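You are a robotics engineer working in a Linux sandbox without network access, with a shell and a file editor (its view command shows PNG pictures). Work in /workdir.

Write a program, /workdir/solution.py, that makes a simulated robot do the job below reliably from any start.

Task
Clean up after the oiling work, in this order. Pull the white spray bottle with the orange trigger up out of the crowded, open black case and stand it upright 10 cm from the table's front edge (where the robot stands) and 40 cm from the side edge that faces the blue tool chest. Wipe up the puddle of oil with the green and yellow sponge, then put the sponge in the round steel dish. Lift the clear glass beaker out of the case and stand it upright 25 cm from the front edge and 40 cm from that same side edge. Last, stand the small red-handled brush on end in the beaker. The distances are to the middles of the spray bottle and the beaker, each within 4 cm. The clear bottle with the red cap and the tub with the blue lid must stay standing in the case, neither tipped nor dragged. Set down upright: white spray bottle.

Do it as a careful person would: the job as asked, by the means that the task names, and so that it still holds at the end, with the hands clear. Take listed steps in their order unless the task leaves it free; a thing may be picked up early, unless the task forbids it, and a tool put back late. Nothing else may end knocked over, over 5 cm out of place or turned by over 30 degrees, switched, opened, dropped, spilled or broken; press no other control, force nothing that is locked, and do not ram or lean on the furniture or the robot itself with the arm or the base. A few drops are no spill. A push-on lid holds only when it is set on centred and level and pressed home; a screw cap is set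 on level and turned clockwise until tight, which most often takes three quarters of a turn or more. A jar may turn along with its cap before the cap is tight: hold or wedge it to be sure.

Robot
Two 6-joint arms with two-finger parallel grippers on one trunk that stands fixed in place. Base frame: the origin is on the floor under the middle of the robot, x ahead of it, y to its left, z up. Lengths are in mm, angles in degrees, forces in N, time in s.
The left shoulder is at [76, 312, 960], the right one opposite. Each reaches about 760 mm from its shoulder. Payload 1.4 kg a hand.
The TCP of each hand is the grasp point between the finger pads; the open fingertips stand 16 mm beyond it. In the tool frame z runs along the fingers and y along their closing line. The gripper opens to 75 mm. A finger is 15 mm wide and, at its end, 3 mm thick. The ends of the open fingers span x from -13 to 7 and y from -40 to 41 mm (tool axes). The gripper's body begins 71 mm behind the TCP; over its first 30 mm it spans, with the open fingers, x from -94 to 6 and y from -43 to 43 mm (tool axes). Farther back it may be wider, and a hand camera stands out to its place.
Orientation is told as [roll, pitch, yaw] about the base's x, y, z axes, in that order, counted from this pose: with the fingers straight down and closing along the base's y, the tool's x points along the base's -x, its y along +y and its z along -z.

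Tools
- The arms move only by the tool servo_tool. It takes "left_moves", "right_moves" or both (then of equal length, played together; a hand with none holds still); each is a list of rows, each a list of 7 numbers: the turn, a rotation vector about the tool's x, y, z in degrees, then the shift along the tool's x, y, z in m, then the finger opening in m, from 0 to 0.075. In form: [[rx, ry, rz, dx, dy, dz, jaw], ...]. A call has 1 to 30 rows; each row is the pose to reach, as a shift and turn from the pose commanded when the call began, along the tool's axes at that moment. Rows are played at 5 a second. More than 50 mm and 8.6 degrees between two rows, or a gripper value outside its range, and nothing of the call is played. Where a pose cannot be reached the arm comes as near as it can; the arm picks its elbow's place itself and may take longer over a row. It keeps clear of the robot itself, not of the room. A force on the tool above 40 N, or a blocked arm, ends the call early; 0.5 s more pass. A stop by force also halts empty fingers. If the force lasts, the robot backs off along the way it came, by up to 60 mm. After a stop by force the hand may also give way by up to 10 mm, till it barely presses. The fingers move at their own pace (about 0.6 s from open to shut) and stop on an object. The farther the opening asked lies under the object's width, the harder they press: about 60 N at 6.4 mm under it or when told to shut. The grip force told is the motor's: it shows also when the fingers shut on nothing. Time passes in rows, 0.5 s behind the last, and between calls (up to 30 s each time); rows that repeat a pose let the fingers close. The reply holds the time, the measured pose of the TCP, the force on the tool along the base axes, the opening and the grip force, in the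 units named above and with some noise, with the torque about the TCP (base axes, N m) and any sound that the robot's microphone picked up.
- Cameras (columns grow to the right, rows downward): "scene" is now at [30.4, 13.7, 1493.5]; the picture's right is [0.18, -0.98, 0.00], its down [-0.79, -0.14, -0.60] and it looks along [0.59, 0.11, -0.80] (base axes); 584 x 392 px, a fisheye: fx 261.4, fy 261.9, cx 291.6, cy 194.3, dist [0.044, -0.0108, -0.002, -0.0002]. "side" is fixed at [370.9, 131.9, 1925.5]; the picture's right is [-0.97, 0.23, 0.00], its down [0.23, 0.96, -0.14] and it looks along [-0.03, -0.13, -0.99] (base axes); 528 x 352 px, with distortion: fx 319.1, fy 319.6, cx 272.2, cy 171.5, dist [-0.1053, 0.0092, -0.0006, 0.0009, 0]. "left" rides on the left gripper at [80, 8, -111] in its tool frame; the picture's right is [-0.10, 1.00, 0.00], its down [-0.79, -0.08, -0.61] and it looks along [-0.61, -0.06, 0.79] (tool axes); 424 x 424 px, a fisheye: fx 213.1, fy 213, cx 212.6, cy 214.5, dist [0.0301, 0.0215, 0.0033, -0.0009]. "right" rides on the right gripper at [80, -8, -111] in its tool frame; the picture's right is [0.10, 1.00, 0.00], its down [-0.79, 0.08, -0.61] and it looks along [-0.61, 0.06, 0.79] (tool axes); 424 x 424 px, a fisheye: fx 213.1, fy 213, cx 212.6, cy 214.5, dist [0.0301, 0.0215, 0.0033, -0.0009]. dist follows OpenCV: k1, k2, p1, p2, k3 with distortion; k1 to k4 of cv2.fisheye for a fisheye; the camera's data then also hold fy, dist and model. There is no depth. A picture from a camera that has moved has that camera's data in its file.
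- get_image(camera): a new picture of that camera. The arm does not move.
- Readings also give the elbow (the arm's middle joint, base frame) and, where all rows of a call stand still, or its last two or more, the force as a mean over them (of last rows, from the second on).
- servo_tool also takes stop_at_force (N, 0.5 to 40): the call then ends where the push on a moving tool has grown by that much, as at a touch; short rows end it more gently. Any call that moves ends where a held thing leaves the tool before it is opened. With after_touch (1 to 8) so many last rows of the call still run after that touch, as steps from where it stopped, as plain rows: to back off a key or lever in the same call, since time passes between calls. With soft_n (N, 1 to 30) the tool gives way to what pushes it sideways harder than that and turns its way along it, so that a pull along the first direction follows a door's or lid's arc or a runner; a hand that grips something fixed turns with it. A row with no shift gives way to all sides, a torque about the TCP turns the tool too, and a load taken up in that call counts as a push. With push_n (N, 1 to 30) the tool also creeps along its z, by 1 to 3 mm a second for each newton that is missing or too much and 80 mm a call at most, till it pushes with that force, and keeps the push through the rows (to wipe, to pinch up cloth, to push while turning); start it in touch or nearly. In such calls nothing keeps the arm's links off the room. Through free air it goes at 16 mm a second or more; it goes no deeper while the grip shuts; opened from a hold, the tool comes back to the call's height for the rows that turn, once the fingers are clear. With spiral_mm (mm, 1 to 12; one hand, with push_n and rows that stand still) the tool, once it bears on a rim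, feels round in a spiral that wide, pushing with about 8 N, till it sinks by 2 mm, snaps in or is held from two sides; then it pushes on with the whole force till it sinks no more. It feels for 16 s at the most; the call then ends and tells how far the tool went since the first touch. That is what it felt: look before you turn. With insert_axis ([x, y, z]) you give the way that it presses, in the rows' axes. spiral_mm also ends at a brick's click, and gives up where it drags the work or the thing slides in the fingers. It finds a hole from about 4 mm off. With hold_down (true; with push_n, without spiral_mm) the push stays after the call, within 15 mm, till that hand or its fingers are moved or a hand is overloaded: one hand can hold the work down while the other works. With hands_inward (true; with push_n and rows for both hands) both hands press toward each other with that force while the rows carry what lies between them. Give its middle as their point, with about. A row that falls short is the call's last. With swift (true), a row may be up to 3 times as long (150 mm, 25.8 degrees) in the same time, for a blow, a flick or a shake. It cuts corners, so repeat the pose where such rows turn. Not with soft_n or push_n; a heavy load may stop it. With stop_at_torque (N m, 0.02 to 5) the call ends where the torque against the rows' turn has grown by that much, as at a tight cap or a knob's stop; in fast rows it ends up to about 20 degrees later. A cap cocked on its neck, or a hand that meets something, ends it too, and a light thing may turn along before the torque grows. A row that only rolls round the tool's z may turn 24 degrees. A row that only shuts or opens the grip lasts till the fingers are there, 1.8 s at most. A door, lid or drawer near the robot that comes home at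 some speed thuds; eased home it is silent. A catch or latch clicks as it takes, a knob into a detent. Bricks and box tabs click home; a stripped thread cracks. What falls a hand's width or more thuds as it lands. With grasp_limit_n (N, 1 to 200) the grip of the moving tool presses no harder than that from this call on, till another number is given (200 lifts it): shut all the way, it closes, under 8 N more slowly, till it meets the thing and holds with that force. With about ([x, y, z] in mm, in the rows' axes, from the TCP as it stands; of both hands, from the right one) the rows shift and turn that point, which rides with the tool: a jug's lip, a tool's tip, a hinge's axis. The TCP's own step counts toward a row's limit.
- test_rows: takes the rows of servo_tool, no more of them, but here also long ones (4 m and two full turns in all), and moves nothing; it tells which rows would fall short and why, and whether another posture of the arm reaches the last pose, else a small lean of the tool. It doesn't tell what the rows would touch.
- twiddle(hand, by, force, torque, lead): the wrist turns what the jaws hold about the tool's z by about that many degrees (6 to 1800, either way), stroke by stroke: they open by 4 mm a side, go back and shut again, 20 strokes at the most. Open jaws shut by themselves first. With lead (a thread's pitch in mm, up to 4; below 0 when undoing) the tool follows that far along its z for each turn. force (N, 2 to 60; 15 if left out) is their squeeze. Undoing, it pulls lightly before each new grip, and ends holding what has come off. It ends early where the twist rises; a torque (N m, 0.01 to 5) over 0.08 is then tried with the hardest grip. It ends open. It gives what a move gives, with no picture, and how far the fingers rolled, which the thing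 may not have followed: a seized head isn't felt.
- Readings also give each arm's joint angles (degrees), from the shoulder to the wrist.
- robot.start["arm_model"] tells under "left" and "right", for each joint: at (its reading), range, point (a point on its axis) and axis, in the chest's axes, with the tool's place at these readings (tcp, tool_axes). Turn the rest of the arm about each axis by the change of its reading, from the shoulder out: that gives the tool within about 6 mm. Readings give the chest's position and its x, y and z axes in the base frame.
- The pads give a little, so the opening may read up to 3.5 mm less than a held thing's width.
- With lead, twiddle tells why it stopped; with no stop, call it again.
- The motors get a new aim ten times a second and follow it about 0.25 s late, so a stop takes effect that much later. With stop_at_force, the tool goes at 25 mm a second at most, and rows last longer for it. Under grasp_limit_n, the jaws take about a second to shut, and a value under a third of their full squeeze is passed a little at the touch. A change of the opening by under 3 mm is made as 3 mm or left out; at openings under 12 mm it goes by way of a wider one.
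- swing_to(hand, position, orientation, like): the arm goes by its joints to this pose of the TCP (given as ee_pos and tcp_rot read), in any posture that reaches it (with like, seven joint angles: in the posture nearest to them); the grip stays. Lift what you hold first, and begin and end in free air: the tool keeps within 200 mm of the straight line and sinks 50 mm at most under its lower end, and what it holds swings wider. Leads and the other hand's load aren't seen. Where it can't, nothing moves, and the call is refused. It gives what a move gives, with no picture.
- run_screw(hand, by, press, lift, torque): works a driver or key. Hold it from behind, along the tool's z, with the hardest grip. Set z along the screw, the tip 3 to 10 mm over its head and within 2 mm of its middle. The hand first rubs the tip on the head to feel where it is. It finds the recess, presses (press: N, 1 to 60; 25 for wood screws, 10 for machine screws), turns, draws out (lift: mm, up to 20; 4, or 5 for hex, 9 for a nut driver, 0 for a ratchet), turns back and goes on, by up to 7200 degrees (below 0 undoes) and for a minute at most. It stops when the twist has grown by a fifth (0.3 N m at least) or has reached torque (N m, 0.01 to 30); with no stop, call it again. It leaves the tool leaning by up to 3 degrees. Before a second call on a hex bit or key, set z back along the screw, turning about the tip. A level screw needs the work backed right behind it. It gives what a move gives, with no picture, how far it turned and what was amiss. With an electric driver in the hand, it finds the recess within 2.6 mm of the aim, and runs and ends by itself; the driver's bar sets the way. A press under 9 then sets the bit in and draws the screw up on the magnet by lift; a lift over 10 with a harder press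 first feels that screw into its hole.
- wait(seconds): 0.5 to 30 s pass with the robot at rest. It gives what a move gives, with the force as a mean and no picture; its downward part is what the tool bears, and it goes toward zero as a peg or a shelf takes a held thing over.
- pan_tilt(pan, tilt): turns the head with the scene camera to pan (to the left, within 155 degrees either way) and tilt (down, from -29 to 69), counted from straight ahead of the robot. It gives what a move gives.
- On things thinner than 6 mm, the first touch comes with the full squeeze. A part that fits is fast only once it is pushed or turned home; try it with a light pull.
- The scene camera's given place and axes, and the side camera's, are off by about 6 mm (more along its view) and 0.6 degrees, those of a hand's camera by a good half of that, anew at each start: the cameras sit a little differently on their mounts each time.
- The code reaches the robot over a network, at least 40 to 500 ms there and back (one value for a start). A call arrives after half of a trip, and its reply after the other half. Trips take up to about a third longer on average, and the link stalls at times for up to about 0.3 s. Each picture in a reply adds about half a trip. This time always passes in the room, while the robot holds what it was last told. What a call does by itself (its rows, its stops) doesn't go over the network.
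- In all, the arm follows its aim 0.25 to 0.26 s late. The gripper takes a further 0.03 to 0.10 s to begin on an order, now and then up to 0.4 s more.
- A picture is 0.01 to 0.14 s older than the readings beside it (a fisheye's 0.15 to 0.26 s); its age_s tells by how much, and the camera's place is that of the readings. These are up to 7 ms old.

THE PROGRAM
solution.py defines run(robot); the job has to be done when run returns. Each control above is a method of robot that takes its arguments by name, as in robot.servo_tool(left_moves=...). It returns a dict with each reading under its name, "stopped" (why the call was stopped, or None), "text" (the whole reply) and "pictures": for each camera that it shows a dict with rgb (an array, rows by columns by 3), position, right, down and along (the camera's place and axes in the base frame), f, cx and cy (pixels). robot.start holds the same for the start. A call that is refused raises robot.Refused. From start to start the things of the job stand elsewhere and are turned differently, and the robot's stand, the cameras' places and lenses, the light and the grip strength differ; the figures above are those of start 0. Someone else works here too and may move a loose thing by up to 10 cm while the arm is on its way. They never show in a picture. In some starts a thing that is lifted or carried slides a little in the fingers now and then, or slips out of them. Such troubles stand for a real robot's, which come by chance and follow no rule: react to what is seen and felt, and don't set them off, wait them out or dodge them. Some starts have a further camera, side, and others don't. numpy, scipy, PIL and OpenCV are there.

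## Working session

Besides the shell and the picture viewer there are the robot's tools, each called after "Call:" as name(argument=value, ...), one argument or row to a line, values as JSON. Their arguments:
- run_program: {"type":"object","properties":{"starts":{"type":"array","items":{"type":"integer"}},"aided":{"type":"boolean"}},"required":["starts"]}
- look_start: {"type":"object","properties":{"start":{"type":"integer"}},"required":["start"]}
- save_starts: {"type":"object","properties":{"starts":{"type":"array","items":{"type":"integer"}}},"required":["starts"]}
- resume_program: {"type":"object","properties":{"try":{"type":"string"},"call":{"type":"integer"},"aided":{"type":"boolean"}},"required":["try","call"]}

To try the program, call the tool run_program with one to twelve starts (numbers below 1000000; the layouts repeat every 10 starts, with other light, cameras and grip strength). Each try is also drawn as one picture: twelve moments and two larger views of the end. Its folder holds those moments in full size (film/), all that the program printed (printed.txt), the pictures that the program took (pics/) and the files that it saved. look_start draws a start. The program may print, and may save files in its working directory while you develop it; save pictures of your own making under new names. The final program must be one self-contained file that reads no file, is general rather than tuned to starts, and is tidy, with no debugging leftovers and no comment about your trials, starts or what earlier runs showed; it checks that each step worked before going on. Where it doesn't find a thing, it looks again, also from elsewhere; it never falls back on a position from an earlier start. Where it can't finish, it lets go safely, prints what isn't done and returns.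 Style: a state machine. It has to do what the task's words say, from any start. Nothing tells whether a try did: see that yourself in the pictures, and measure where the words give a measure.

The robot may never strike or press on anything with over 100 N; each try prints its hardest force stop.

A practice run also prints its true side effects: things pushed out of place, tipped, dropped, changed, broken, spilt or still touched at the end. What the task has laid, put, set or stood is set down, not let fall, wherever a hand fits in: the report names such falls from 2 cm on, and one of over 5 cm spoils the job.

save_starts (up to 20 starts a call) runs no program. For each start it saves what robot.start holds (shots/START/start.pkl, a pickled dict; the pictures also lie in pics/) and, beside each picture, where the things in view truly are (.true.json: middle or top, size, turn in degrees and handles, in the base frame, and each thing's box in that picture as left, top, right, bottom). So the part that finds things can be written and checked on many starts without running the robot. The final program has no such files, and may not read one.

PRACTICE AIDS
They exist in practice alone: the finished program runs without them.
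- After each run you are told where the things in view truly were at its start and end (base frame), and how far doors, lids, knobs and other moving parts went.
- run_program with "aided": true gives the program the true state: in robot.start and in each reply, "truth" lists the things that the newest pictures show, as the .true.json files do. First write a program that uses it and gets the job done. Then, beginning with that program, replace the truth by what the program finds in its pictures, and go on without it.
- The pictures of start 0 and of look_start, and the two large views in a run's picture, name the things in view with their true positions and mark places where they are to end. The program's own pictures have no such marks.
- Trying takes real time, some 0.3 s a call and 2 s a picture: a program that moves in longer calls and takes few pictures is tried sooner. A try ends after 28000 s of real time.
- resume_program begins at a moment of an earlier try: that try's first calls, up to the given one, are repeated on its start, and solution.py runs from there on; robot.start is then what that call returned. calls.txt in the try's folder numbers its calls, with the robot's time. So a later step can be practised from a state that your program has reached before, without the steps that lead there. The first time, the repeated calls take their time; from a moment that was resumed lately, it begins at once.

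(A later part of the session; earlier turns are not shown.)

```bash
cd /workdir; cat src/60_job.py
```

```text
# ------------------------------------------------------------------ handling

@dataclass(frozen=True, eq=False)
class Handling:
    """How a kind of thing is taken and set down.

    stances: (yaw, place, cost) of the upright tool in the thing's frame; the place turns with the
        yaw. leans, rolls: how the tool may be tilted from there, across and along its closing line.
    jaw: the opening before and after. widths: between which openings the thing is held.
    hover, near: from how high over the grip the hand takes its first and its last look.
    lift, drop: how high the thing is after the grasp, and before it goes down where it belongs.
    """
    stances: list
    leans: range
    jaw: float
    force: float
    widths: tuple
    hover: float
    near: float
    lift: float
    drop: float
    rolls: tuple = (0,)

    @cached_property
    def grips(self):
        """The tool's poses in the thing's frame; tilted fingers shut as low as upright ones."""
        poses = []
        for (yaw, place, _), lean, roll in itertools.product(self.stances, self.leans, self.rolls):
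            tilted = turn(roll, 0, 0) @ tool_pose([0, 0, 0], 0, lean) @ shift(4, 0, 0)
            lowest = transform(tilted, finger_points(10))[:, 2].min()
            sideways = transform(tilted, [[0, 0, 12]])[0, 1]
            poses.append(turn(0, 0, yaw) @ shift(place - np.array([0, sideways, 16 + lowest]))
                         @ tilted)
        return np.array(poses)

    @cached_property
    def costs(self):
        return np.array([cost + (lean / 45) ** 2 + (roll / 7) ** 2 for (*_, cost), lean, roll
                         in itertools.product(self.stances, self.leans, self.rolls)])


HANDLING = {
    SPRAY: Handling(
        stances=[(yaw, (0, 0, 208), 0) for yaw in (0, 180)], leans=range(-30, 31, 10),
        jaw=54, force=60, widths=(15, 30), hover=65, near=42, lift=45, drop=45),
    SPONGE: Handling(
        stances=[(yaw, (x, 0, 26), -x / 40) for yaw in (0, 180) for x in (0, -18)],
        leans=range(-20, 46, 5),
        jaw=OPEN, force=12, widths=(20, 69), hover=70, near=34, lift=45, drop=68),
    BEAKER: Handling(
        stances=[(yaw, (0, y, 86), 0) for yaw in range(0, 360, 15) for y in (-34, 34)],
        leans=range(-20, 31, 10),
        jaw=36, force=30, widths=(1.5, 12), hover=75, near=36, lift=45, drop=45),
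    BRUSH: Handling(
        stances=[(0, (-54, 0, 17), 0), (180, (54, 0, 17), 0),
                 (0, (26, 0, 17), 0.8), (180, (-26, 0, 17), 0.8)],
        leans=range(-30, 51, 10), rolls=(-10, 0, 10),
        jaw=51, force=45, widths=(12, 43), hover=60, near=24, lift=45, drop=140),
}
SEARCH_SPOTS = ((150, 150), (350, 150), (150, 400), (350, 400), (150, 650), (350, 650))


class Job:
    """The two arms at the bench, and what they can do there."""

    def __init__(self, robot):
        self.link = Link(robot)
        self.left, self.right = self.arms = Arm(self.link, "left"), Arm(self.link, "right")
        self.bench = None
        self.variety = 0.0
        self.regrasps = Counter()

    def cheapest(self, costs, complaint):
        """The index of the least cost; after troubles, nearly as good choices get their turn."""
        if not np.isfinite(costs).any():
            raise Trouble(complaint)
        return (costs + self.variety * RANDOM.random(costs.shape)).argmin()

    # ---- moving

    def other(self, arm):
        return self.left if arm is self.right else self.right

    def planner(self, arm, without=(), **options):
        things = [thing for kind, thing in self.bench.things.items() if kind not in without]
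        return Planner(arm, self.other(arm), things, **{"load": arm.load, **options})

    def travel(self, arm, pose):
        arm.sweep(self.planner(arm).way_to_posture(arm.solve(pose)[0]), step=24 if arm.load else 36)
        arm.settle(pose, 3)

    def park(self, arm):
        if abs(arm.joints - arm.parked).max() > 6:
            arm.sweep(self.planner(arm).way_to_posture(arm.parked))

    def rise(self, arm, height):
        """Go up; where the wrist asks for it, lean out about the load's foot or the fingers."""
        foot = transform(arm.pose, arm.load.points)[:, 2].min() if arm.load else arm.pose[2, 3]
        arm.creep(arm.eased(raised(arm.pose, height), arm.pose[2, 3] - foot), 17, 4)

    # ---- seeing

    def survey(self, pan):
        """Clear the head camera's sight and find the table and the things on it."""
        self.link.call("pan_tilt", pan=pan, tilt=58)
        for arm in self.arms:
            if abs(arm.joints - arm.parked).max() > 6:
                x, y, z = position(arm.pose)
                arm.follow(tool_pose([x, y, max(z + 40, 1000)], 0, 20))
                arm.sweep(np.linspace(arm.joints, arm.parked, 20))
        self.bench = Bench([self.link.picture("scene") for _ in range(2)])

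    def overview(self):
        """A picture from the head, with both arms out of its way."""
        for arm in self.arms:
            self.park(arm)
        return self.link.picture("scene")

    def view_from_hand(self, arm, target, earlier=()):
        """A picture of a point, clear of tall things and from a side that earlier views lack."""
        azimuth = arm.chain.azimuth(target)
        choices = list(itertools.product(range(-90, 91, 15), (0, 15, 30, 45), (130, 180, 230)))
        aside = -100 if arm.load else -25
        poses = np.array([tool_pose(target, azimuth + yaw, lean) @ shift(aside, 0, -back)
                          for yaw, lean, back in choices])
        room = 60 if arm.calibration.fixes else 120
        costs = self.planner(arm).rate(poses, room, working=False)
        costs += [(yaw / 150) ** 2 + (lean / 60) ** 2 + ((back - 200) / 120) ** 2
                  for yaw, lean, back in choices]
        cameras = transform(poses, [HAND_CAMERA])
        for view in earlier:
            costs += 3 * shortfall(norm(cameras[:, 0] - position(view.pose)), 250)
        sight_lines = target + np.linspace(0, 1, 12)[:, None] * (cameras - target)
        for thing in self.bench.things.values():
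            if thing.kind in (SPRAY, BOTTLE) and thing.distance(target) > 5:
                costs += shortfall(np.maximum(thing.distance(sight_lines).min(1), 0), 35)
        index = self.cheapest(costs, f"the {arm.name} hand has no place to look from")
        self.travel(arm, poses[index])
        return arm.look(self.bench.table)

    def look_into_case(self):
        """Locate all that stands in the case, from several sides."""
        bench, views = self.bench, []
        case = bench.things[CASE]
        for _ in range(4):
            views.append(self.view_from_hand(self.left, bench.gap_in_case() + 20 * UP, views))
            missing = [kind for kind in (BOTTLE, SPRAY, TUB, BEAKER)
                       if not bench.sight(kind, views, case.place, 150)]
            if len(views) > 1 and not missing:
                return
        for kind in missing:
            self.find(self.left, kind)

    def find_nearby(self, arm, kind):
        """Look for a thing where it was, and from a second side if it is not just there.

        Gives the views that show it, or none.
        """
        bench, views = self.bench, []
        while kind in bench.things and len(views) < 2:
            expected = bench.things[kind]
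            middle = transform(expected.pose, kind.hull).mean(0)
            views.append(self.view_from_hand(arm, middle, views))
            found = bench.refresh(kind, views)
            if found and (len(views) > 1 or bench.things[kind].agrees(expected)):
                return views
        return []

    def find(self, arm, kind):
        """Look for a thing: where it was, then from the head, then all over the table."""
        bench = self.bench
        if self.find_nearby(arm, kind):
            return
        if bench.sight(kind, [self.overview()]) and self.find_nearby(arm, kind):
            return
        for spot in SEARCH_SPOTS:
            place = bench.table.spot(*spot)
            if norm(place - arm.chain.points[0, :2]) < 680:
                view = self.view_from_hand(arm, at_height(place, TABLE_Z + 60))
                if bench.sight(kind, [view], place, 220) and self.find_nearby(arm, kind):
                    return
        raise Trouble(f"the {kind.name} is nowhere in sight")

    # ---- choosing grips and places

    def grip_planner(self, arm, kind, at_goal):
        """A planner for fingers open round a thing; round the sponge they may enter the dish."""
        without = (kind, DISH) if kind is SPONGE and at_goal else (kind,)
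        return self.planner(arm, without, jaw=HANDLING[kind].jaw, load=None)

    def rate_grips(self, arm, kind, poses, chosen=np.s_[:]):
        """How awkward it is to take a thing at each of these poses with each of its grips."""
        handling = HANDLING[kind]
        planner = self.grip_planner(arm, kind, kind is SPONGE and self.bench.in_place(kind))
        tools = poses[..., None, :, :] @ handling.grips[chosen]
        return handling.costs[chosen] + planner.rate(tools) + planner.rate(raised(tools, 28))

    def rate_goals(self, arm, kind, grip, near=None):
        """The poses in which a thing may end, and how awkward each is with this grip."""
        goals, costs = self.bench.goals(kind)
        planner = self.grip_planner(arm, kind, at_goal=True)
        tools = goals @ grip
        costs += planner.rate(tools, near=near)
        costs += planner.rate(raised(tools, HANDLING[kind].drop - 18))
        if kind is BRUSH:
            costs += planner.rate(tools @ shift(0, 0, -45))
        return goals, costs

    def regrasp_cost(self, kind):
        """How much awkwardness it is worth to set a thing aside and take it anew."""
        return (1.9, 4.0, 12.0)[min(self.regrasps[kind], 2)]

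    def choose_grip(self, arm, kind):
        """The grip with which a thing is best taken and brought to its goal, in one go or two."""
        handling, pose = HANDLING[kind], self.bench.things[kind].pose
        costs = self.rate_grips(arm, kind, pose)
        totals = costs + self.regrasp_cost(kind)
        for index in np.argsort(costs):
            if costs[index] < totals.min() + self.variety:
                grip = handling.grips[index]
                onward = self.rate_goals(arm, kind, grip, arm.solve(pose @ grip)[0])[1].min()
                totals[index] = min(totals[index], costs[index] + onward)
        index = self.cheapest(totals, f"the {arm.name} hand has no grip for the {kind.name}")
        note('grip', kind.name, costs[index].round(2), totals[index].round(2), handling.grips[index][:3].ravel()) #DEV
        return handling.grips[index]

    def choose_rest(self, arm):
        """A free pose for the load from which a better grip brings it to its goal."""
        kind, grip = arm.load.kind, arm.load.grip
        handling = HANDLING[kind]
        onward = np.full(len(handling.grips), np.inf)
        for index in np.argsort(handling.costs)[:56]:
            onward[index] = self.rate_goals(arm, kind, handling.grips[index])[1].min()
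        chosen = np.argsort(onward + handling.costs)[:8]
        rests, costs = self.bench.free_poses(kind, position(arm.pose @ invert(grip))[:2])
        if not len(rests):
            raise Trouble(f"there is no free place for the {kind.name}")
        planner = self.planner(arm, jaw=handling.jaw, load=None)
        tools = rests @ grip
        costs += planner.rate(tools, near=arm.joints) + planner.rate(raised(tools, 28))
        costs += (self.rate_grips(arm, kind, rests, chosen) + onward[chosen]).min(1)
        index = self.cheapest(costs, f"no resting place helps to bring the {kind.name} on")
        note('rest', costs[index].round(2), position(rests[index]), yaw_of(rests[index])) #DEV
        return rests[index]

    # ---- taking and setting down

    def holds(self, arm):
        least, most = HANDLING[arm.load.kind].widths
        return least < arm.read("finger_gap") < most

    def check_hold(self, arm):
        if not self.holds(arm):
            raise Trouble(f"the {arm.load.kind.name} is not between the fingers")

    def keeps_place(self, arm, kind):
        """Look at a thing under the hand; tells whether it is still where it was."""
        bench, expected = self.bench, self.bench.things[kind]
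        if not bench.refresh(kind, [arm.look(bench.table)]):
            raise Trouble(f"the {kind.name} is not where it was")
        return bench.things[kind].agrees(expected)

    def approach(self, arm, kind):
        """Bring the open fingers just over a thing, following it if it moves; gives their grip."""
        things, handling = self.bench.things, HANDLING[kind]
        for _ in range(4):
            grip = self.choose_grip(arm, kind)
            self.travel(arm, arm.eased(raised(things[kind].pose @ grip, handling.hover), 0))
            if self.keeps_place(arm, kind):
                arm.jaw = handling.jaw
                arm.creep(arm.eased(raised(things[kind].pose @ grip, handling.near), 0), 20, 2)
                if self.keeps_place(arm, kind):
                    return grip
                self.rise(arm, handling.hover - handling.near)
        raise Trouble(f"the {kind.name} does not keep its place")

    def straddle(self, arm, grip):
        """Get the fingers round the sponge, which is nearly as wide as they open.

        One finger goes down first, well outside it, and nudges it so that the other has room.
        """
        sponge, ways = self.bench.things[SPONGE], []
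        pose = sponge.pose @ grip
        for side in (-1, 1):
            outwards = side * pose[:3, 1]
            tip = transform(pose, [[0, side * OPEN / 2, 16]])[0]
            rolled = shift(tip) @ turn(21 * np.cross(UP, outwards)) @ shift(-tip) @ pose
            stages = ((rolled, 6, 32), (rolled, 6, 10), (rolled, -8.5, 10),
                      (pose, -7, 5), (pose, -4, 0))
            ways.append([shift(out * outwards + up * UP) @ base for base, out, up in stages])
        costs = self.planner(arm, (SPONGE,)).rate(np.array(ways)).sum(1)
        note('straddle', costs) #DEV
        if np.isfinite(costs).any():
            *way, last = ways[costs.argmin()]
            for waypoint in way:
                arm.creep(waypoint, 11, 2)
                note('  at', difference(arm.pose, waypoint)) #DEV
            self.bench.things[SPONGE] = replace(sponge, pose=last @ invert(grip))

    def take(self, arm, kind):
        """Grasp a thing and lift it."""
        bench, handling = self.bench, HANDLING[kind]
        grip = self.approach(arm, kind)
        if kind is SPONGE:
            self.straddle(arm, grip)
        else:
            arm.settle(arm.eased(raised(bench.things[kind].pose @ grip, handling.near), 0), 1.2)
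        pose = bench.things[kind].pose @ grip
        arm.descend(pose)
        note('settled', difference(arm.pose, pose), arm.read('ft_force')) #DEV
        arm.load = Load(kind, invert(bench.things.pop(kind).pose) @ arm.pose)
        arm.set_jaw(0, grasp_limit_n=handling.force)
        note('shut', difference(arm.pose, pose), arm.read('ft_force'), arm.read('finger_gap'), arm.read('finger_force')) #DEV
        self.check_hold(arm)
        self.rise(arm, handling.lift)
        self.check_hold(arm)

    def carry(self, arm, pose, height):
        """Bring the load over a pose; what may topple stays upright and low on the way."""
        tool = pose @ arm.load.grip
        above = arm.eased(raised(tool, height), tool[2, 3] - TABLE_Z)
        if arm.load.kind in SPOTS:
            arm.sweep(self.planner(arm).level_way(above), step=20)
            arm.settle(above, 3)
        else:
            self.travel(arm, above)
        self.check_hold(arm)

    def touch_down(self, arm, pose):
        """Lower the load until it bears on something; tells how far over this pose that is."""
        start = arm.pose
        height, lag = start[2, 3] - pose[2, 3], 0.0
        foot = pose[2, 3] - TABLE_Z
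        arm.settle(arm.eased(raised(pose, height), foot))
        while lag < np.clip(height + 5, 7, 22) and height > -25:
            depth = np.clip(height - 12, 5, 14)
            arm.follow(arm.eased(raised(pose, height - depth), foot), step=5)
            sunk = height - (arm.pose[2, 3] - pose[2, 3])
            height -= sunk
            lag = lag + depth - sunk if sunk < 0.45 * depth else 0.0
        note('down', round(lag, 1), difference(arm.pose, pose), arm.read('ft_force')) #DEV
        if abs(height) > 22:
            arm.creep(start, 17, 4)
            raise Trouble(f"the {arm.load.kind.name} does not come to rest at the right height")
        arm.follow(raised(arm.pose, 0.7 * lag))
        return height

    def let_go(self, arm):
        """Open the fingers and withdraw them, noting where the load was left."""
        kind = arm.load.kind
        pose = arm.pose @ invert(arm.load.grip)
        arm.load = None
        middle = transform(pose, kind.hull).mean(0)[:2]
        if kind is BRUSH and abs(pose[2, 0]) > 0.7 and norm(middle - self.bench.target(kind)) < 40:
            kind, pose = UPRIGHT_BRUSH, self.bench.things[BEAKER].pose
        place = position(pose)[:2]
        self.bench.things[kind] = Thing(kind, raised(on_table(*place, yaw_of(pose)),
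                                                     self.bench.floor(kind, place)))
        if kind is UPRIGHT_BRUSH:
            arm.set_jaw(HANDLING[BRUSH].jaw)
            arm.creep(arm.pose @ shift(0, 0, -45), 20, 4)
        else:
            arm.set_jaw(HANDLING[kind].jaw)
            self.rise(arm, HANDLING[kind].hover)
        arm.jaw = OPEN

    def set_down(self, arm, pose):
        self.touch_down(arm, pose @ arm.load.grip)
        self.check_hold(arm)
        self.let_go(arm)

    def set_aside(self, arm):
        """Set the load down on bare wood, turned so that it can be taken with a better grip."""
        rest = self.choose_rest(arm)
        self.carry(arm, rest, HANDLING[arm.load.kind].lift)
        arm.look(self.bench.table)
        self.set_down(arm, rest)

    def deliver(self, arm):
        """Set the load down where it belongs; False if it had better be taken anew for that."""
        kind = arm.load.kind
        for _ in range(4):
            goals, costs = self.rate_goals(arm, kind, arm.load.grip, arm.joints)
            note('goal', kind.name, costs.min().round(2)) #DEV
            if not costs.min() < self.regrasp_cost(kind) + 0.4:
                return False
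            index = self.cheapest(costs, f"the {kind.name} cannot be brought to its place")
            self.carry(arm, goals[index], HANDLING[kind].drop)
            self.aim(arm)
            fresh, costs = self.rate_goals(arm, kind, arm.load.grip)
            if np.isfinite(costs[index]) and norm(position(fresh[index] - goals[index])) < 15:
                self.set_down(arm, fresh[index])
                return True
        raise Trouble(f"the place for the {kind.name} does not keep still")

    def aim(self, arm):
        """Look again before the load goes down: at the table and at what it is to go into."""
        bench, kind = self.bench, arm.load.kind
        view = arm.look(bench.table)
        if kind is SPONGE and not bench.refresh(DISH, [view]):
            raise Trouble("the dish is not where it was")
        if kind is BRUSH:
            views = self.find_nearby(self.other(arm), BEAKER)
            self.park(self.other(arm))
            if not (views and bench.in_place(BEAKER)):
                raise Trouble("the beaker is not at its place")
            views.append(self.link.picture("scene"))
            brush = locate_held_brush(views, arm.pose @ invert(arm.load.grip))
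            note('held', round(brush.score, 2), difference(brush.pose @ shift(83, 0, 6), arm.pose @ invert(arm.load.grip) @ shift(83, 0, 6))) #DEV
            if brush.score > 0.3:
                arm.load = Load(kind, invert(brush.pose) @ arm.pose)

    def bring(self, arm, kind):
        """Take a thing, unless it is in the hand, and set it down where it belongs."""
        for _ in range(3):
            if not arm.load:
                self.take(arm, kind)
            if self.deliver(arm):
                return
            self.set_aside(arm)
            self.regrasps[kind] += 1
        raise Trouble(f"no grip brings the {kind.name} to its place")

    # ---- wiping

    def wiping_path(self, arm, oil):
        """The tool's poses on a zigzag of the sponge over these places."""
        planner, paths, costs = self.planner(arm), [], []
        for yaw in range(0, 360, 15):
            axes = on_table(*oil.mean(0)[:2], yaw)
            local = transform(invert(axes), oil)[:, :2]
            middle = (local.max(0) + local.min(0)) / 2
            half = np.maximum(np.ptp(local, axis=0) / 2 + 12 - [44, 28], 20)
            lanes = np.linspace(-half[1], half[1], 2 + int(half[1] / 18))
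            corners = [(end * half[0] * (-1) ** lane, y)
                       for lane, y in enumerate(lanes) for end in (1, -1)]
            # Each corner may be drawn in towards the middle where something stands in its way.
            drawn_in = np.array(corners)[:, None] * np.linspace(1, 0, 8)[:, None] + middle
            tools = axes @ shift(at_height(drawn_in, 0)) @ arm.load.grip
            ratings = planner.rate(tools, room=28, near=arm.joints) + np.linspace(0, 4, 8)
            paths.append(tools[np.arange(len(corners)), ratings.argmin(1)])
            costs.append(ratings.min(1).mean())
        note('wipe', np.min(costs).round(2)) #DEV
        return paths[self.cheapest(np.array(costs), "the sponge cannot get at the oil")]

    def wipe(self, arm, oil):
        """Wipe there and back over these places with the sponge in the hand."""
        path = self.wiping_path(arm, oil)
        self.travel(arm, raised(path[0], 40))
        self.check_hold(arm)
        path = raised(path, self.touch_down(arm, path[0]) + 2.5)
        for corner in [*path[1:], *path[-2::-1]]:
            arm.creep(corner, 22, 8)
        self.rise(arm, 45)
        self.check_hold(arm)

    def look_for_oil(self, arm):
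        """The places in and round the puddle that still show oil."""
        bench, views = self.bench, []
        for _ in range(3):
            views.append(self.view_from_hand(arm, bench.puddle_places.mean(0), views))
            oil = bench.oil_left(views[-1])
            if oil is not None:
                return oil
        raise Trouble("the place of the puddle is hidden")
```

```bash
cd /workdir; cat src/70_machine.py src/50_plan.py
```

```text
# ------------------------------------------------------------------ the state machine

class State(enum.Enum):
    SURVEY = "find the table and the things on it"
    SCAN_CASE = "find the things in the case"
    SPRAY = "stand the spray bottle at its place"
    WIPE = "wipe up the oil"
    SPONGE = "put the sponge in the dish"
    BEAKER = "stand the beaker at its place"
    BRUSH = "stand the brush in the beaker"
    INSPECT = "check that all of it still holds"
    RECOVER = "get clear after a trouble"
    GIVE_UP = "let go safely"
    END = "end"


STEPS = list(State)[:list(State).index(State.RECOVER)]
ATTEMPTS = 6
# A picture that shows nothing of use may also end in an empty search or a singular fit.
SETBACKS = (Trouble, ValueError, LookupError, cv2.error)


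class Machine:
    """Works through the steps in their order; a step counts as done once it is seen to be."""

    def __init__(self, robot):
        self.job = Job(robot)
        self.due = set(STEPS)
        self.failures = Counter()
        self.wiped = False
        self.inspected = False
        self.actions = {
            State.SURVEY: self.survey, State.SCAN_CASE: self.scan_case, State.SPRAY: self.spray,
            State.WIPE: self.wipe, State.SPONGE: self.sponge, State.BEAKER: self.beaker,
            State.BRUSH: self.brush, State.INSPECT: self.inspect,
            State.RECOVER: self.recover, State.GIVE_UP: self.give_up}

    def run(self):
        state = State.SURVEY
        while state is not State.END:
            self.job.variety = 0.3 * self.failures[state]
            note('STATE', state.name, round(self.job.link.readings['t'])) #DEV
            self.due.discard(state)
            try:
                self.actions[state]()
                state = State.END if state is State.GIVE_UP else self.next_step()
            except SETBACKS as trouble:
                print(f"Trying to {state.value}: {trouble}.")
                note('TROUBLE', trouble, '' if isinstance(trouble, Trouble) else _tb.format_exc()) #DEV
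                state = self.after_trouble(state)
        for step in sorted(self.due, key=STEPS.index):
            print(f"Not done: {step.value}.")

    def next_step(self):
        return next((step for step in STEPS if step in self.due), State.END)

    def after_trouble(self, state):
        self.failures[state] += 1
        if state in STEPS:
            self.due.add(state)
        if state is State.GIVE_UP:
            return State.END if self.failures[state] >= 2 else State.GIVE_UP
        return State.RECOVER if self.failures[state] < ATTEMPTS else State.GIVE_UP

    def survey(self):
        self.job.survey(pan=(0, -10, 10)[self.failures[State.SURVEY] % 3])

    def scan_case(self):
        self.job.look_into_case()

    def _stand(self, kind):
        job, arm = self.job, self.job.left
        job.park(job.right)
        if not arm.load:
            job.find(arm, kind)
        if not job.bench.in_place(kind):
            job.bring(arm, kind)
            if not job.bench.refresh(kind, [arm.look(job.bench.table)]):
                job.find(arm, kind)
        if not job.bench.in_place(kind):
            raise Trouble(f"the {kind.name} is not where it belongs")

    def spray(self):
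        self._stand(SPRAY)

    def wipe(self):
        job, arm = self.job, self.job.right
        job.park(job.left)
        if DISH not in job.bench.things:
            job.find(arm, DISH)
        oil = job.look_for_oil(arm) if self.wiped else job.bench.puddle_places
        for _ in range(4):
            if not len(oil):
                return
            if not arm.load:
                self.due.add(State.SPONGE)
                job.find(arm, SPONGE)
                job.take(arm, SPONGE)
            job.wipe(arm, oil)
            self.wiped = True
            oil = job.look_for_oil(arm)
        if len(oil):
            raise Trouble("oil is left on the table")

    def sponge(self):
        job, arm = self.job, self.job.right
        job.park(job.left)
        if self.failures[State.SPONGE] or not arm.load:
            job.find(arm, DISH)
        if not arm.load:
            if job.bench.sponge_in_dish(arm.look(job.bench.table)):
                return
            job.find(arm, SPONGE)
        job.bring(arm, SPONGE)
        view = arm.look(job.bench.table)
        job.bench.refresh(SPONGE, [view])
        if not job.bench.sponge_in_dish(view):
            raise Trouble("the sponge is not in the dish")

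    def beaker(self):
        self._stand(BEAKER)

    def brush(self):
        job, arm, bench = self.job, self.job.right, self.job.bench
        job.park(job.left)
        if UPRIGHT_BRUSH not in bench.things:
            if self.failures[State.BRUSH]:
                job.find(job.left, BEAKER)
                job.park(job.left)
            if not bench.in_place(BEAKER):
                if arm.load:
                    job.set_aside(arm)
                self.due |= {State.BEAKER, State.BRUSH}
                return
            if not arm.load:
                job.find(arm, BRUSH)
            job.bring(arm, BRUSH)
        views = [job.overview()]
        views.append(job.view_from_hand(job.left, position(bench.things[BEAKER].pose) + 90 * UP))
        if not bench.refresh(BEAKER, views[1:]):
            job.find(job.left, BEAKER)
        if not bench.brush_stands(views):
            bench.things.pop(UPRIGHT_BRUSH, None)
            raise Trouble("the brush does not stand in the beaker")

    def inspect(self):
        job, bench = self.job, self.job.bench
        views = [job.overview()]
        if self.inspected:
            return
        self.inspected = True
        bench.refresh(DISH, views)
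        if not (bench.refresh(SPRAY, views) and bench.in_place(SPRAY)):
            self.due.add(State.SPRAY)
        if not bench.sponge_in_dish(views[0]):
            self.due.add(State.SPONGE)
        oil = bench.oil_left(views[0])
        if oil is None or len(oil):
            self.due.add(State.WIPE)
        if self.due:
            self.due.add(State.INSPECT)

    def recover(self):
        job = self.job
        if job.bench is None:
            return
        for arm in job.arms:
            if arm.load and not job.holds(arm):
                job.let_go(arm)
            elif job.planner(arm).clearance(arm.joints) < 20:
                job.rise(arm, 30 if arm.load else 60)
            if not arm.load:
                arm.jaw = OPEN

    def give_up(self):
        job = self.job
        if job.bench is None:
            return
        self.recover()
        for arm in job.arms:
            if arm.load:
                job.set_aside(arm)
            job.park(arm)


def run(robot):
    Machine(robot).run()
# ------------------------------------------------------------------ planning

SHOULDERS = np.array([[60.0, 300.0, 940.0], [60.0, -300.0, 940.0]])
CLUTTER = 22.0
RANDOM = np.random.default_rng(0)


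def shortfall(value, wanted):
    """0 from the wanted value on, growing to 1 at zero."""
    return np.maximum(1 - value / wanted, 0) ** 2


class Planner:
    """Rates poses of one arm and finds its ways between the things and the other arm."""

    def __init__(self, arm, other, things, jaw=None, load=None):
        self.arm, self.things, self.load = arm, things, load
        self.other = np.vstack([other.chain.balls(other.joints),
                                self._hand(other.pose, other.jaw, other.load)])
        self.jaw = arm.jaw if jaw is None else jaw

    @staticmethod
    def _hand(poses, jaw, load):
        balls = [at_height(finger_points(jaw), 0), HAND_BALLS]
        balls = np.vstack(balls + [at_height(load.points, 0)] if load else balls)
        centres = transform(poses, balls[:, :3])
        return np.concatenate([centres, np.broadcast_to(balls[:, 3:], centres[..., :1].shape)], -1)

    def clearance(self, joints, working=False):
        """The room round the arm; working fingers and their load may come down to the table."""
        poses = self.arm.pose_at(joints)
        hand = self._hand(poses, self.jaw, self.load)
        balls = np.concatenate([hand, self.arm.chain.balls(joints)], -2)
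        centres, radii = balls[..., :3], balls[..., 3]
        height = centres[..., 2] - radii - TABLE_Z
        gaps = [np.where(radii > 0, height - 10, np.inf) if working else height - CLUTTER]
        gaps += [thing.distance(centres) - radii for thing in self.things]
        gaps += [norm(centres - ball[:3]) - ball[3] - radii - 20 for ball in self.other[::4]]
        gaps.append(norm(centres[..., :2]) - radii - 150)
        gaps = [np.min(gaps, (0, -1))]
        for shoulder in SHOULDERS:
            gaps.append((norm(hand[..., :3] - shoulder) - hand[..., 3] - 105).min(-1))
        return np.min(gaps, 0)

    def rate(self, poses, room=30.0, working=True, near=None):
        """How awkward each pose is; infinite where it is out of reach or touches something.

        With near, a posture, it also counts how far the joints have to turn from there.
        """
        joints, margins = self.arm.solve(poses)
        costs = np.full(margins.shape, np.inf)
        reached = margins > 2.5
        gaps = self.clearance(joints[reached], working)
        costs[reached] = np.where(gaps > room / 7, 2 * shortfall(gaps, room)
                                  + shortfall(margins[reached], 18), np.inf)
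        return costs if near is None else costs + (norm(joints - near) / 150) ** 2

    def _bent_way(self, postures_of, spread, length):
        """The postures of the direct way, bent by a few sine waves until it is clear."""
        parts = np.linspace(0, 1, int(np.clip(length / 18, 6, 40)))[:, None]
        waves = np.sin(np.pi * parts * [1, 2, 3]) / [1, 2, 3]
        bends = np.zeros((1, 3, len(spread)))
        for attempt in range(14):
            joints, margins = postures_of(parts, waves @ bends)
            gaps = self.clearance(joints)
            wanted = np.minimum(30, np.minimum(gaps[0, 0] + length * parts / 3,
                                               gaps[0, -1] + length * (1 - parts) / 3))[:, 0]
            lack = np.maximum(wanted - gaps, 0) + 3 * np.maximum(min(margins[0, 0], 2) - margins, 0)
            clear = (gaps >= np.minimum(wanted - 5, 8)).all(1) \
                & (margins.min(1) >= min(margins[0, 0], 0) - 1)
            costs = (lack ** 2).mean(1) + 2 * ((bends / spread) ** 2).sum((1, 2)) + 15 * ~clear
            best = costs.argmin()
            if clear[best] and (lack[best].max() < 4 + attempt or attempt >= 8):
                note('way', attempt, 'len', round(length), 'lack', lack[best].max().round(1), 'gap', gaps[best].min().round(1), 'margin', margins[best].min().round(1)) #DEV
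                return joints[best]
            sizes = np.linspace(0, 0.8 ** (attempt % 9), 40)[:, None, None]
            bends = bends[best] + sizes * spread * RANDOM.normal(size=(40, 3, len(spread)))
        raise Trouble(f"the {self.arm.name} arm has no clear way")

    def way_to_posture(self, goal):
        """A way by the joints."""
        start, chain = self.arm.joints, self.arm.chain

        def postures_of(parts, bends):
            joints = start + parts * (goal - start) + bends
            return joints, chain.margin(joints)

        poses = chain.forward(np.linspace(start, goal, 8))[0]
        length = norm(np.diff(transform(poses, HAND_BALLS[:, :3]), axis=0)).sum(0).max()
        return self._bent_way(postures_of, np.array([14.0, 14, 14, 14, 10, 14]), length)

    def level_way(self, goal):
        """A way on which the load stays upright and low."""
        start = self.arm.pose
        change = difference(goal, start)

        def postures_of(parts, bends):
            return self.arm.solve(nudged(start, parts * change + bends))

        length = norm(change[3:]) + 2 * norm(change[:3])
        return self._bent_way(postures_of, np.array([2.0, 2, 12, 40, 40, 8]), length)
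```

```bash
cd /workdir; cat src/40_arm.py; cat build.sh; cat dev/sub.py dev/lib.py dev/wrap.py; ls dev
```

```text
# ------------------------------------------------------------------ arms

OPEN = 75.0


def skew(vector):
    return np.swapaxes(np.cross(vector[..., None, :], np.eye(3)), -1, -2)


def finger_points(jaw):
    """Points on the outline of both fingers, in tool axes."""
    points = []
    for z, back, thickness in ((16, -7, 3), (8, -14, 4), (0, -21, 6), (-16, -36, 11),
                               (-33, -52, 18), (-50, -76, 30), (-62, -100, 37)):
        for x in np.linspace(back, 6, 2 + (6 - back) // 22):
            points += [(x, side * (jaw / 2 + depth), z)
                       for side in (-1, 1) for depth in (0, thickness)]
    return np.array(points, float)


HAND_CAMERA = (85, 0, -116)
# The rest of the hand as balls (x, y, z, radius) in tool axes: body, motor, camera and its stalk.
HAND_BALLS = np.array(
    [(x, y, -75, 13) for x in (-88, -60, -33, -6) for y in (-33, 0, 33)]
    + [(-44, 0, -112, 32), (-44, 0, -150, 36)]
    + [(*HAND_CAMERA, 24), (25, 0, -118, 12), (52, 0, -118, 12)], float)
PALM = patch([-100, -45, 6], [-50, -25, 0, 25, 50], [-62, -110])


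@dataclass(frozen=True, eq=False)
class Load:
    """A thing in a hand; grip is the tool's pose in the thing's frame."""
    kind: Kind
    grip: np.ndarray

    @property
    def points(self):
        return transform(invert(self.grip), self.kind.hull)


class Chain:
    """The kinematics of one arm, for many postures at a time."""

    def __init__(self, model, chest):
        moving = [index for index, (low, high) in enumerate(model["range"]) if high > low]
        self.moving = moving
        self.rest = np.array(model["at"], float)[moving]
        self.low, self.high = np.array(model["range"], float)[moving].T
        self.points = transform(chest, np.array(model["point"], float)[moving])
        axes = np.array(model["axis"], float)[moving] @ chest[:3, :3].T
        self.axes = axes / norm(axes)[:, None]
        self.tool = chest @ framed(model["tcp"], model["tool_axes"])
        # Below this the elbow is so straight that the hand can no longer be steered well.
        self.low[2] = 20.0

    def forward(self, joints):
        """The tool's pose, and a point and the axis of each joint."""
        angles = np.radians(joints - self.rest)[..., None, None]
        cross = skew(self.axes)
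        links = shift(np.zeros(joints.shape + (3,)))
        links[..., :3, :3] += np.sin(angles) * cross + (1 - np.cos(angles)) * cross @ cross
        links[..., :3, 3] = self.points - (links[..., :3, :3] @ self.points[..., None])[..., 0]
        for index in range(1, 6):
            links[..., index, :, :] = links[..., index - 1, :, :] @ links[..., index, :, :]
        points = (links[..., :3, :3] @ self.points[..., None])[..., 0] + position(links)
        axes = (links[..., :3, :3] @ self.axes[..., None])[..., 0]
        return links[..., 5, :, :] @ self.tool, points, axes

    def jacobian(self, joints):
        """The tool's pose, and how a degree at each joint nudges it."""
        pose, points, axes = self.forward(joints)
        swing = np.radians(np.cross(axes, position(pose)[..., None, :] - points))
        return pose, np.swapaxes(np.concatenate([axes, swing], -1), -1, -2)

    def azimuth(self, place):
        """The direction in which a place lies from the shoulder."""
        offset = place[..., :2] - self.points[0, :2]
        return np.degrees(np.arctan2(offset[..., 1], offset[..., 0]))

    def posture(self, azimuth, *others):
        """Joint angles with the arm pointing in a direction."""
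        first = np.asarray(azimuth, float) * np.sign(self.axes[0, 2])
        return np.stack(np.broadcast_arrays(first, *others), -1).astype(float)

    def inverse(self, poses, joints=None):
        """Joint angles for poses, and their least distance from a limit (below 0: out of reach)."""
        if joints is None:
            wrists = position(poses @ shift(-44, 0, -166))
            joints = self.posture(self.azimuth(wrists), 25, 90, 40, 90, 0)
        weights = np.array([3.0, 3.0, 3.0, 1.0, 1.0, 1.0])
        for _ in range(25):
            pose, jacobian = self.jacobian(joints)
            miss = difference(poses, pose) * weights
            if norm(miss).max() < 0.2:
                break
            jacobian = jacobian * weights[:, None]
            square = np.swapaxes(jacobian, -1, -2) @ jacobian + 0.03 * np.eye(6)
            step = np.linalg.solve(square, np.swapaxes(jacobian, -1, -2) @ miss[..., None])[..., 0]
            step *= 25 / np.maximum(abs(step).max(-1, keepdims=True), 25)
            joints = np.clip(joints + step, self.low, self.high)
        return joints, np.where(norm(miss) < 1.0, self.margin(joints), -norm(miss))

    def margin(self, joints):
        """How far the joints are from their limits; the elbow is to keep more distance."""
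        return (np.minimum(joints - self.low, self.high - joints) * [1, 1, 0.4, 1, 1, 1]).min(-1)

    def balls(self, joints):
        """Wrist, forearm and upper arm as balls (x, y, z, radius)."""
        points = self.forward(joints)[1]
        shoulder, elbow, wrist, swivel = (points[..., index, :] for index in range(1, 5))
        centres = [swivel, (swivel + wrist) / 2, (shoulder + elbow) / 2]
        centres += [elbow + part * (wrist - elbow) for part in np.linspace(0, 1, 6)]
        return at_height(np.stack(centres, -2), 45)


class Calibration:
    """A Kalman filter for how the hand and its camera truly lie against the readings.

    Its state holds an offset for each joint, a nudge of the whole arm and one of the camera.
    """

    PIVOT = np.array([450.0, 0.0, TABLE_Z])

    def __init__(self, chain):
        self.chain = chain
        self.state = np.zeros(18)
        self.spread = np.diag(np.array([1, 1, 1, 3, 3, 3] + [0.7] * 3 + [12] * 3
                                       + [0.3] * 3 + [2.5] * 3) ** 2)
        self.fixes = 0

    def _hand_effect(self, joints):
        pose, jacobian = self.chain.jacobian(joints)
        whole = np.tile(np.eye(6), pose.shape[:-2] + (1, 1))
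        whole[..., 3:, :3] = -np.radians(skew(position(pose) - self.PIVOT))
        return np.concatenate([jacobian, whole], -1)

    def error(self, joints):
        """The nudge from the tool's reading to its true pose."""
        return self._hand_effect(joints) @ self.state[:12]

    def mount(self, state=None):
        """The camera's displacement, in tool axes."""
        return nudged(np.eye(4), (self.state if state is None else state)[12:])

    def _update(self, effect, surprise, noise):
        gain = self.spread @ effect.T @ np.linalg.inv(effect @ self.spread @ effect.T + noise)
        self.state = self.state + gain @ surprise
        self.spread = self.spread - gain @ effect @ self.spread

    def learn_pose(self, joints, expected, seen, uncertainty):
        """Take in that the camera, expected at one pose, was found at another."""
        self.spread[:6, :6] += np.diag([0.06, 0.06, 0.06, 0.15, 0.15, 0.15]) ** 2
        tool = self.chain.forward(joints)[0]
        to_camera = np.eye(6)
        to_camera[3:, :3] = -np.radians(skew(position(expected) - position(tool)))
        mount_effect = np.kron(np.eye(2), tool[:3, :3])
        effect = to_camera @ np.hstack([self._hand_effect(joints), mount_effect])
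        noise = 4 * uncertainty + np.diag([0.15] * 3 + [0.7] * 3) ** 2
        self._update(effect, difference(seen, expected), noise)
        self.fixes += 1

    def learn_mount(self, view, camera, jaw):
        """Take in where the fingertips show; camera is its nominal pose in tool axes."""
        for side in (-1, 1):
            tip = np.array([6, side * (jaw / 2 + 1.5), 16])
            expected = view.project(tip, self.mount() @ camera)
            seen = view.fingertip(expected)
            if seen is None:
                continue
            effect = np.stack([view.project(tip, self.mount(self.state + unit) @ camera) - expected
                               for unit in np.eye(18)], 1)
            noise = 1.5 ** 2 * np.eye(2)
            surprise = seen - expected
            if surprise @ np.linalg.solve(effect @ self.spread @ effect.T + noise, surprise) < 11:
                self._update(effect, surprise, noise)


class Link:
    """The robot together with its newest readings."""

    def __init__(self, robot):
        self.robot = robot
        self.readings = robot.start

    def call(self, control, **arguments):
        try:
            reply = getattr(self.robot, control)(**arguments)
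        except self.robot.Refused as refusal:
            raise Trouble(f"{control} was refused: {refusal}") from refusal
        if "left_ee_pos" in reply:
            self.readings = reply
        return reply

    def picture(self, camera):
        return View(self.call("get_image", camera=camera)["pictures"][camera])


class Arm:
    """One arm, moved by true poses."""

    def __init__(self, link, name):
        self.link, self.name = link, name
        start = link.readings
        chest = framed(start["chest position"], start["chest axes"])
        self.chain = Chain(start["arm_model"][name], chest)
        self.calibration = Calibration(self.chain)
        self.jaw = OPEN
        self.load = None
        outwards = 1 if name == "left" else -1
        self.parked = self.chain.posture(65 * outwards, -10, 90, 70, 90, 0)

    def read(self, what):
        return np.array(self.link.readings[f"{self.name}_{what}"], float)

    @property
    def joints(self):
        return self.read("joint angles")[self.chain.moving]

    @property
    def reading(self):
        angles = Rotation.from_euler("xyz", self.read("tcp_rot"), degrees=True)
        return shift(self.read("ee_pos")) @ turn(angles.as_rotvec(degrees=True)) @ FINGERS_DOWN

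    @property
    def pose(self):
        return nudged(self.reading, self.calibration.error(self.joints))

    def pose_at(self, joints):
        return nudged(self.chain.forward(joints)[0], self.calibration.error(joints))

    def as_read(self, poses, joints):
        return nudged(poses, -self.calibration.error(joints))

    def solve(self, poses):
        """Joint angles for true poses, and their margins."""
        joints = self.chain.inverse(poses)[0]
        return self.chain.inverse(self.as_read(poses, joints), joints)

    def eased(self, pose, height):
        """A pose, leaned outwards about a point this far below it until the wrist can take it."""
        pivot = position(pose) - height * UP
        axis = transform(turn(self.chain.azimuth(pivot) * UP), [[0, -1, 0]])[0]
        poses = shift(pivot) @ turn(np.arange(0, 16, 1.5)[:, None] * axis) @ shift(-pivot) @ pose
        return poses[np.minimum(self.solve(poses)[1], 4).argmax()]

    def play(self, readings, hold=1, **options):
        """Play poses, given as they are to read, one a row."""
        for first in range(0, len(readings), 22):
            run_up = line(self.reading, readings[first], 45, 8)
            steps = invert(self.reading) @ np.concatenate([run_up, readings[first + 1:first + 22]])
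            jaws = np.full(len(steps), self.jaw / 1000)
            rows = np.column_stack([rotation_vector(steps), position(steps) / 1000, jaws])
            rows = rows.round(5).tolist()
            moves = {f"{self.name}_moves": rows + rows[-1:] * hold}
            stopped = self.link.call("servo_tool", **moves, **options)["stopped"]
            if stopped:
                raise Trouble(f"a move of the {self.name} arm was stopped: {stopped}")

    def follow(self, target, step=30.0):
        """Go straight to a true pose."""
        poses = line(self.pose, target, step)
        joints, margins = self.solve(poses)
        if margins.min() < -12:
            raise Trouble(f"the {self.name} arm cannot reach along its way")
        self.play(self.as_read(poses, joints))

    def sweep(self, postures, step=36.0):
        """Go through a close series of postures."""
        poses = self.chain.forward(postures)[0]
        changes = difference(poses[1:], poses[:-1])
        rows = np.maximum(norm(changes[:, 3:]), 5.5 * norm(changes[:, :3])) / step + 1e-6
        rows = np.concatenate([[0], rows.cumsum()])
        marks = np.linspace(0, rows[-1], int(rows[-1]) + 2)
        marks = np.sort(np.concatenate([marks[1:], (marks[[0, -2]] + marks[[1, -1]]) / 2]))
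        joints = np.stack([np.interp(marks, rows, angles) for angles in postures.T], 1)
        self.play(self.chain.forward(joints)[0])

    def settle(self, target, tolerance=1.5):
        """Correct what sag and friction have left of the way to a pose."""
        for _ in range(3):
            miss = difference(target, self.pose)
            if norm(miss[3:]) < tolerance and norm(miss[:3]) < 1.0:
                break
            self.follow(target, step=10)

    def creep(self, target, step=14.0, tolerance=1.5):
        """Go straight to a pose in short calls, each making up for what the last one missed."""
        for pose in line(self.pose, target, step):
            self.follow(pose, step=8)
        self.settle(target, tolerance)

    def descend(self, target):
        """Creep to a pose with open fingers, but back off if they land on something."""
        for pose in [*line(self.pose, target, 14), target]:
            self.follow(pose, step=8)
            miss = position(pose) - position(self.pose)
            if norm(miss) > (9 if pose is target else 20):
                self.follow(shift(-2 * miss) @ self.pose)
                raise Trouble(f"the {self.name} hand is held back")
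        self.settle(target, 2.2)

    def set_jaw(self, jaw, **options):
        self.jaw = jaw
        self.play(self.reading[None], hold=4, **options)

    def look(self, table):
        """A picture from the hand, posed by the wood grain or else by the calibration."""
        view = self.link.picture(self.name)
        calibration = self.calibration
        _before = self.pose #DEV
        camera = invert(self.reading) @ view.pose
        view.pose = self.pose @ calibration.mount() @ camera
        gap = float(self.read("finger_gap"))
        if gap > self.jaw - 2 and self.jaw > 30:
            calibration.learn_mount(view, camera, gap)
        view.pose = self.pose @ calibration.mount() @ camera
        fingers = finger_points(gap)
        for part in (fingers[fingers[:, 1] < 0], fingers[fingers[:, 1] > 0], PALM):
            view.hide(transform(self.pose, part))
        if self.load and not self.load.kind.glass:
            view.hide(transform(self.pose, self.load.points))
        found = table.register(view, search=False) if calibration.fixes else None
        found = found or table.register(view, search=True)
        if found:
            calibration.learn_pose(self.joints, view.pose, *found)
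        view.pose = self.pose @ calibration.mount() @ camera
        view.registered = found is not None #DEV
        keep('view', pose=view.pose, open=view.open > 0, tool=self.pose, load=self.load and self.load.kind.name) #DEV
        note(self.name, 'look', view.registered, np.array(getattr(view, 'match', [0, 0, 0])) * [100, 10, .001], 'jump', difference(self.pose, _before)) #DEV
        return view


#!/bin/bash
# build.sh final: the clean program; build.sh <extra files>: with dev lines and the extras
cd /workdir
if [ "$1" = final ]; then for f in src/*.py; do grep -v '#DEV' $f | sed -e :a -e '/^\n*$/{$d;N;ba' -e '}'; printf '\n\n'; done | sed -e :a -e '/^\n*$/{$d;N;ba' -e '}' > solution.py
else cat src/*.py "$@" > solution.py; fi
python3 -m py_compile solution.py && wc -l solution.py
def sub(f,a,b,n=1):
    s=open(f).read(); assert s.count(a)>=1,(f,a)
    if n==1: assert s.count(a)==1,(f,a,s.count(a))
    open(f,'w').write(s.replace(a,b))
def between(f,a,b,new):
    s=open(f).read(); i=s.index(a); j=s.index(b,i) if b else len(s); open(f,'w').write(s[:i]+new+s[j:])
H='src/00_head.py'; G='src/10_geom.py'; V='src/20_view.py'; T='src/30_things.py'; A='src/40_arm.py'; P='src/50_plan.py'; B='src/55_bench.py'; J='src/60_job.py'; M='src/70_machine.py'
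import glob,sys,pickle,json,time,os
sys.path.insert(0,'/workdir/dev')
from mont import mont
exec(compile(''.join(open(f).read() for f in sorted(glob.glob('/workdir/src/*.py'))),'sol','exec'))
np.set_printoptions(precision=1,suppress=True,linewidth=200)
def shot(s):
    d=pickle.load(open(f'/workdir/shots/{s}/start.pkl','rb')); T={}
    for f in glob.glob(f'/workdir/shots/{s}/pics/*.true.json'):
        for t in json.load(open(f))['things']: T[t['name']]=t
    return d,T
def true_corner(T): return np.array(T['table front']['top'][:2])-[150,894]
def load(run):
    log=pickle.load(open(f'/workdir/runs/{run}/log.pkl','rb')); notes=pickle.load(open(f'/workdir/runs/{run}/notes.pkl','rb')); return log,notes
def views_of(run):
    log,notes=load(run); poses={i:k['pose'] for i,kind,k in notes if kind=='view'}; out=[]
    for i,(n,k,r) in enumerate(log):
        if n=='get_image':
            v=View(r['pictures'][k['camera']]); v.name=k['camera']; v.index=i; v.truth={t['name']:t for t in r.get('truth',[])}
            if i in poses: v.pose=poses[i]
            out.append(v)
    return out
def bgr(v): return v.rgb.astype(np.uint8)[...,::-1].copy()
def rect(v,origin,ex,ey,xs,ys,gamma=1,line=20):
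    P=origin+xs[None,:,None]*np.array(ex)+ys[:,None,None]*np.array(ey)
    im=cv2.remap(v.rgb,v.project(P).astype(np.float32),None,cv2.INTER_CUBIC); im=(255*(np.clip(im,0,255)/255)**gamma).astype(np.uint8)[...,::-1].copy()
    if line:
      for a,ax in ((xs,0),(ys,1)):
        for val in range(int(np.ceil(a.min()/line))*line,int(a.max())+1,line):
            k=int(np.argmin(abs(a-val))); sl=im[::3,k] if ax==0 else im[k,::3]; sl[:]=(0,0,255) if val==0 else (255,200,0)
    return im
KINDS={'degreaser bottle':SPRAY,'sponge':SPONGE,'grease brush':BRUSH,'parts dish':DISH,'measuring beaker':BEAKER,'white spirit bottle':BOTTLE,'grease lid':TUB,'zip case':CASE}
def true_state(name,t):
    x,y=t['centre'][:2]; yaw=t.get('yaw',0); a=np.radians(yaw)
    if name=='degreaser bottle': x+=6.5*np.cos(a); y+=6.5*np.sin(a); yaw+=180
    if name=='measuring beaker': x-=2*np.cos(a); y-=2*np.sin(a)
    if name=='sponge':
        c=np.array(t['corners'])[:,:2]; yaw=np.nan
        for i in range(4):
            e=c[i]-c[i-1]
            if abs(norm(e)-89.5)<2.5: yaw=heading(e)
    return np.array([x,y,yaw])
def note(*a): pass
def keep(*a,**k): pass
def _error(*a): return None


# ---- development wrapper
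import pickle as _pickle, sys as _sys, traceback as _tb
class _Rec:
    def __init__(s,r): s._r=r; s.start=r.start; s.Refused=r.Refused; s.log=[('start',{},r.start)]
    def __getattr__(s,n):
        f=getattr(s._r,n)
        def g(**k):
            r=f(**k); s.log.append((n,k,r)); return r
        return g
_NOTES=[]; _REC=None
def note(*a):
    with open('debug.txt','a') as f, np.printoptions(precision=1,suppress=True,linewidth=220):
        print(len(_REC.log)-1,*a,file=f)
def keep(kind,**k): _NOTES.append((len(_REC.log)-1,kind,k))
_run=run
def run(robot):
    global _REC
    _REC=_Rec(robot)
    try: _run(_REC)
    finally:
        _pickle.dump(_REC.log,open('log.pkl','wb')); _pickle.dump(_NOTES,open('notes.pkl','wb'))
_NAMES={SPRAY:'degreaser bottle',SPONGE:'sponge',BRUSH:'grease brush',DISH:'parts dish',BEAKER:'measuring beaker',BOTTLE:'white spirit bottle',TUB:'grease lid',CASE:'zip case'}
def _truth(name):
    for n,k,r in reversed(_REC.log):
        for t in r.get('truth') or []:
            if t['name']==name: return t
def _true_pose(job,kind):
    t=_truth(_NAMES[kind]); f=_truth('table front')
    if not t or not f: return None
    x,y=t['centre'][:2]; yaw=t.get('yaw',0); a=np.radians(yaw)
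    if kind is SPRAY: x+=6.5*np.cos(a); y+=6.5*np.sin(a); yaw+=180
    if kind is BEAKER: x-=2*np.cos(a); y-=2*np.sin(a); yaw=0
    c=np.array(f['top'][:2])-[150,894]
    return job.table.corner@shift(x-c[0],y-c[1],0)@turn(0,0,yaw)
def _error(job,thing):
    p=_true_pose(job,thing.kind) if thing.kind in _NAMES else None
    return None if p is None else np.r_[thing.place-position(p)[:2],wrap(yaw_of(thing.pose)-yaw_of(p))*(thing.kind.period==360)]
aid.py
bank.py
base.py
data.py
e1.py
e2.py
e3.py
e4.py
e5.py
e6.py
edit1.py
ev.py
events.py
fake.py
force.py
lib.py
mont.py
moves.py
reg0.py
rel.py
replay.py
resume.py
slide.py
src_019
src_020
sub.py
t_a.py
t_b.py
t_bk.py
t_c.py
t_col.py
t_cov.py
t_cov2.py
t_d.py
t_e.py
t_f.py
t_far.py
t_find.py
t_fit.py
t_g.py
t_grip.py
t_h.py
t_h2.py
t_h3.py
t_i.py
t_j.py
t_k.py
t_l.py
t_layouts.py
t_m.py
t_n.py
t_o.py
t_oil.py
t_ortho.py
t_p.py
t_plan.py
t_q.py
t_r.py
t_reach.py
t_s.py
t_same.py
t_t.py
t_table.py
t_tips.py
t_tub.py
t_u.py
t_way.py
tr.py
trace.py
wrap.py
x.py
x0.py
```

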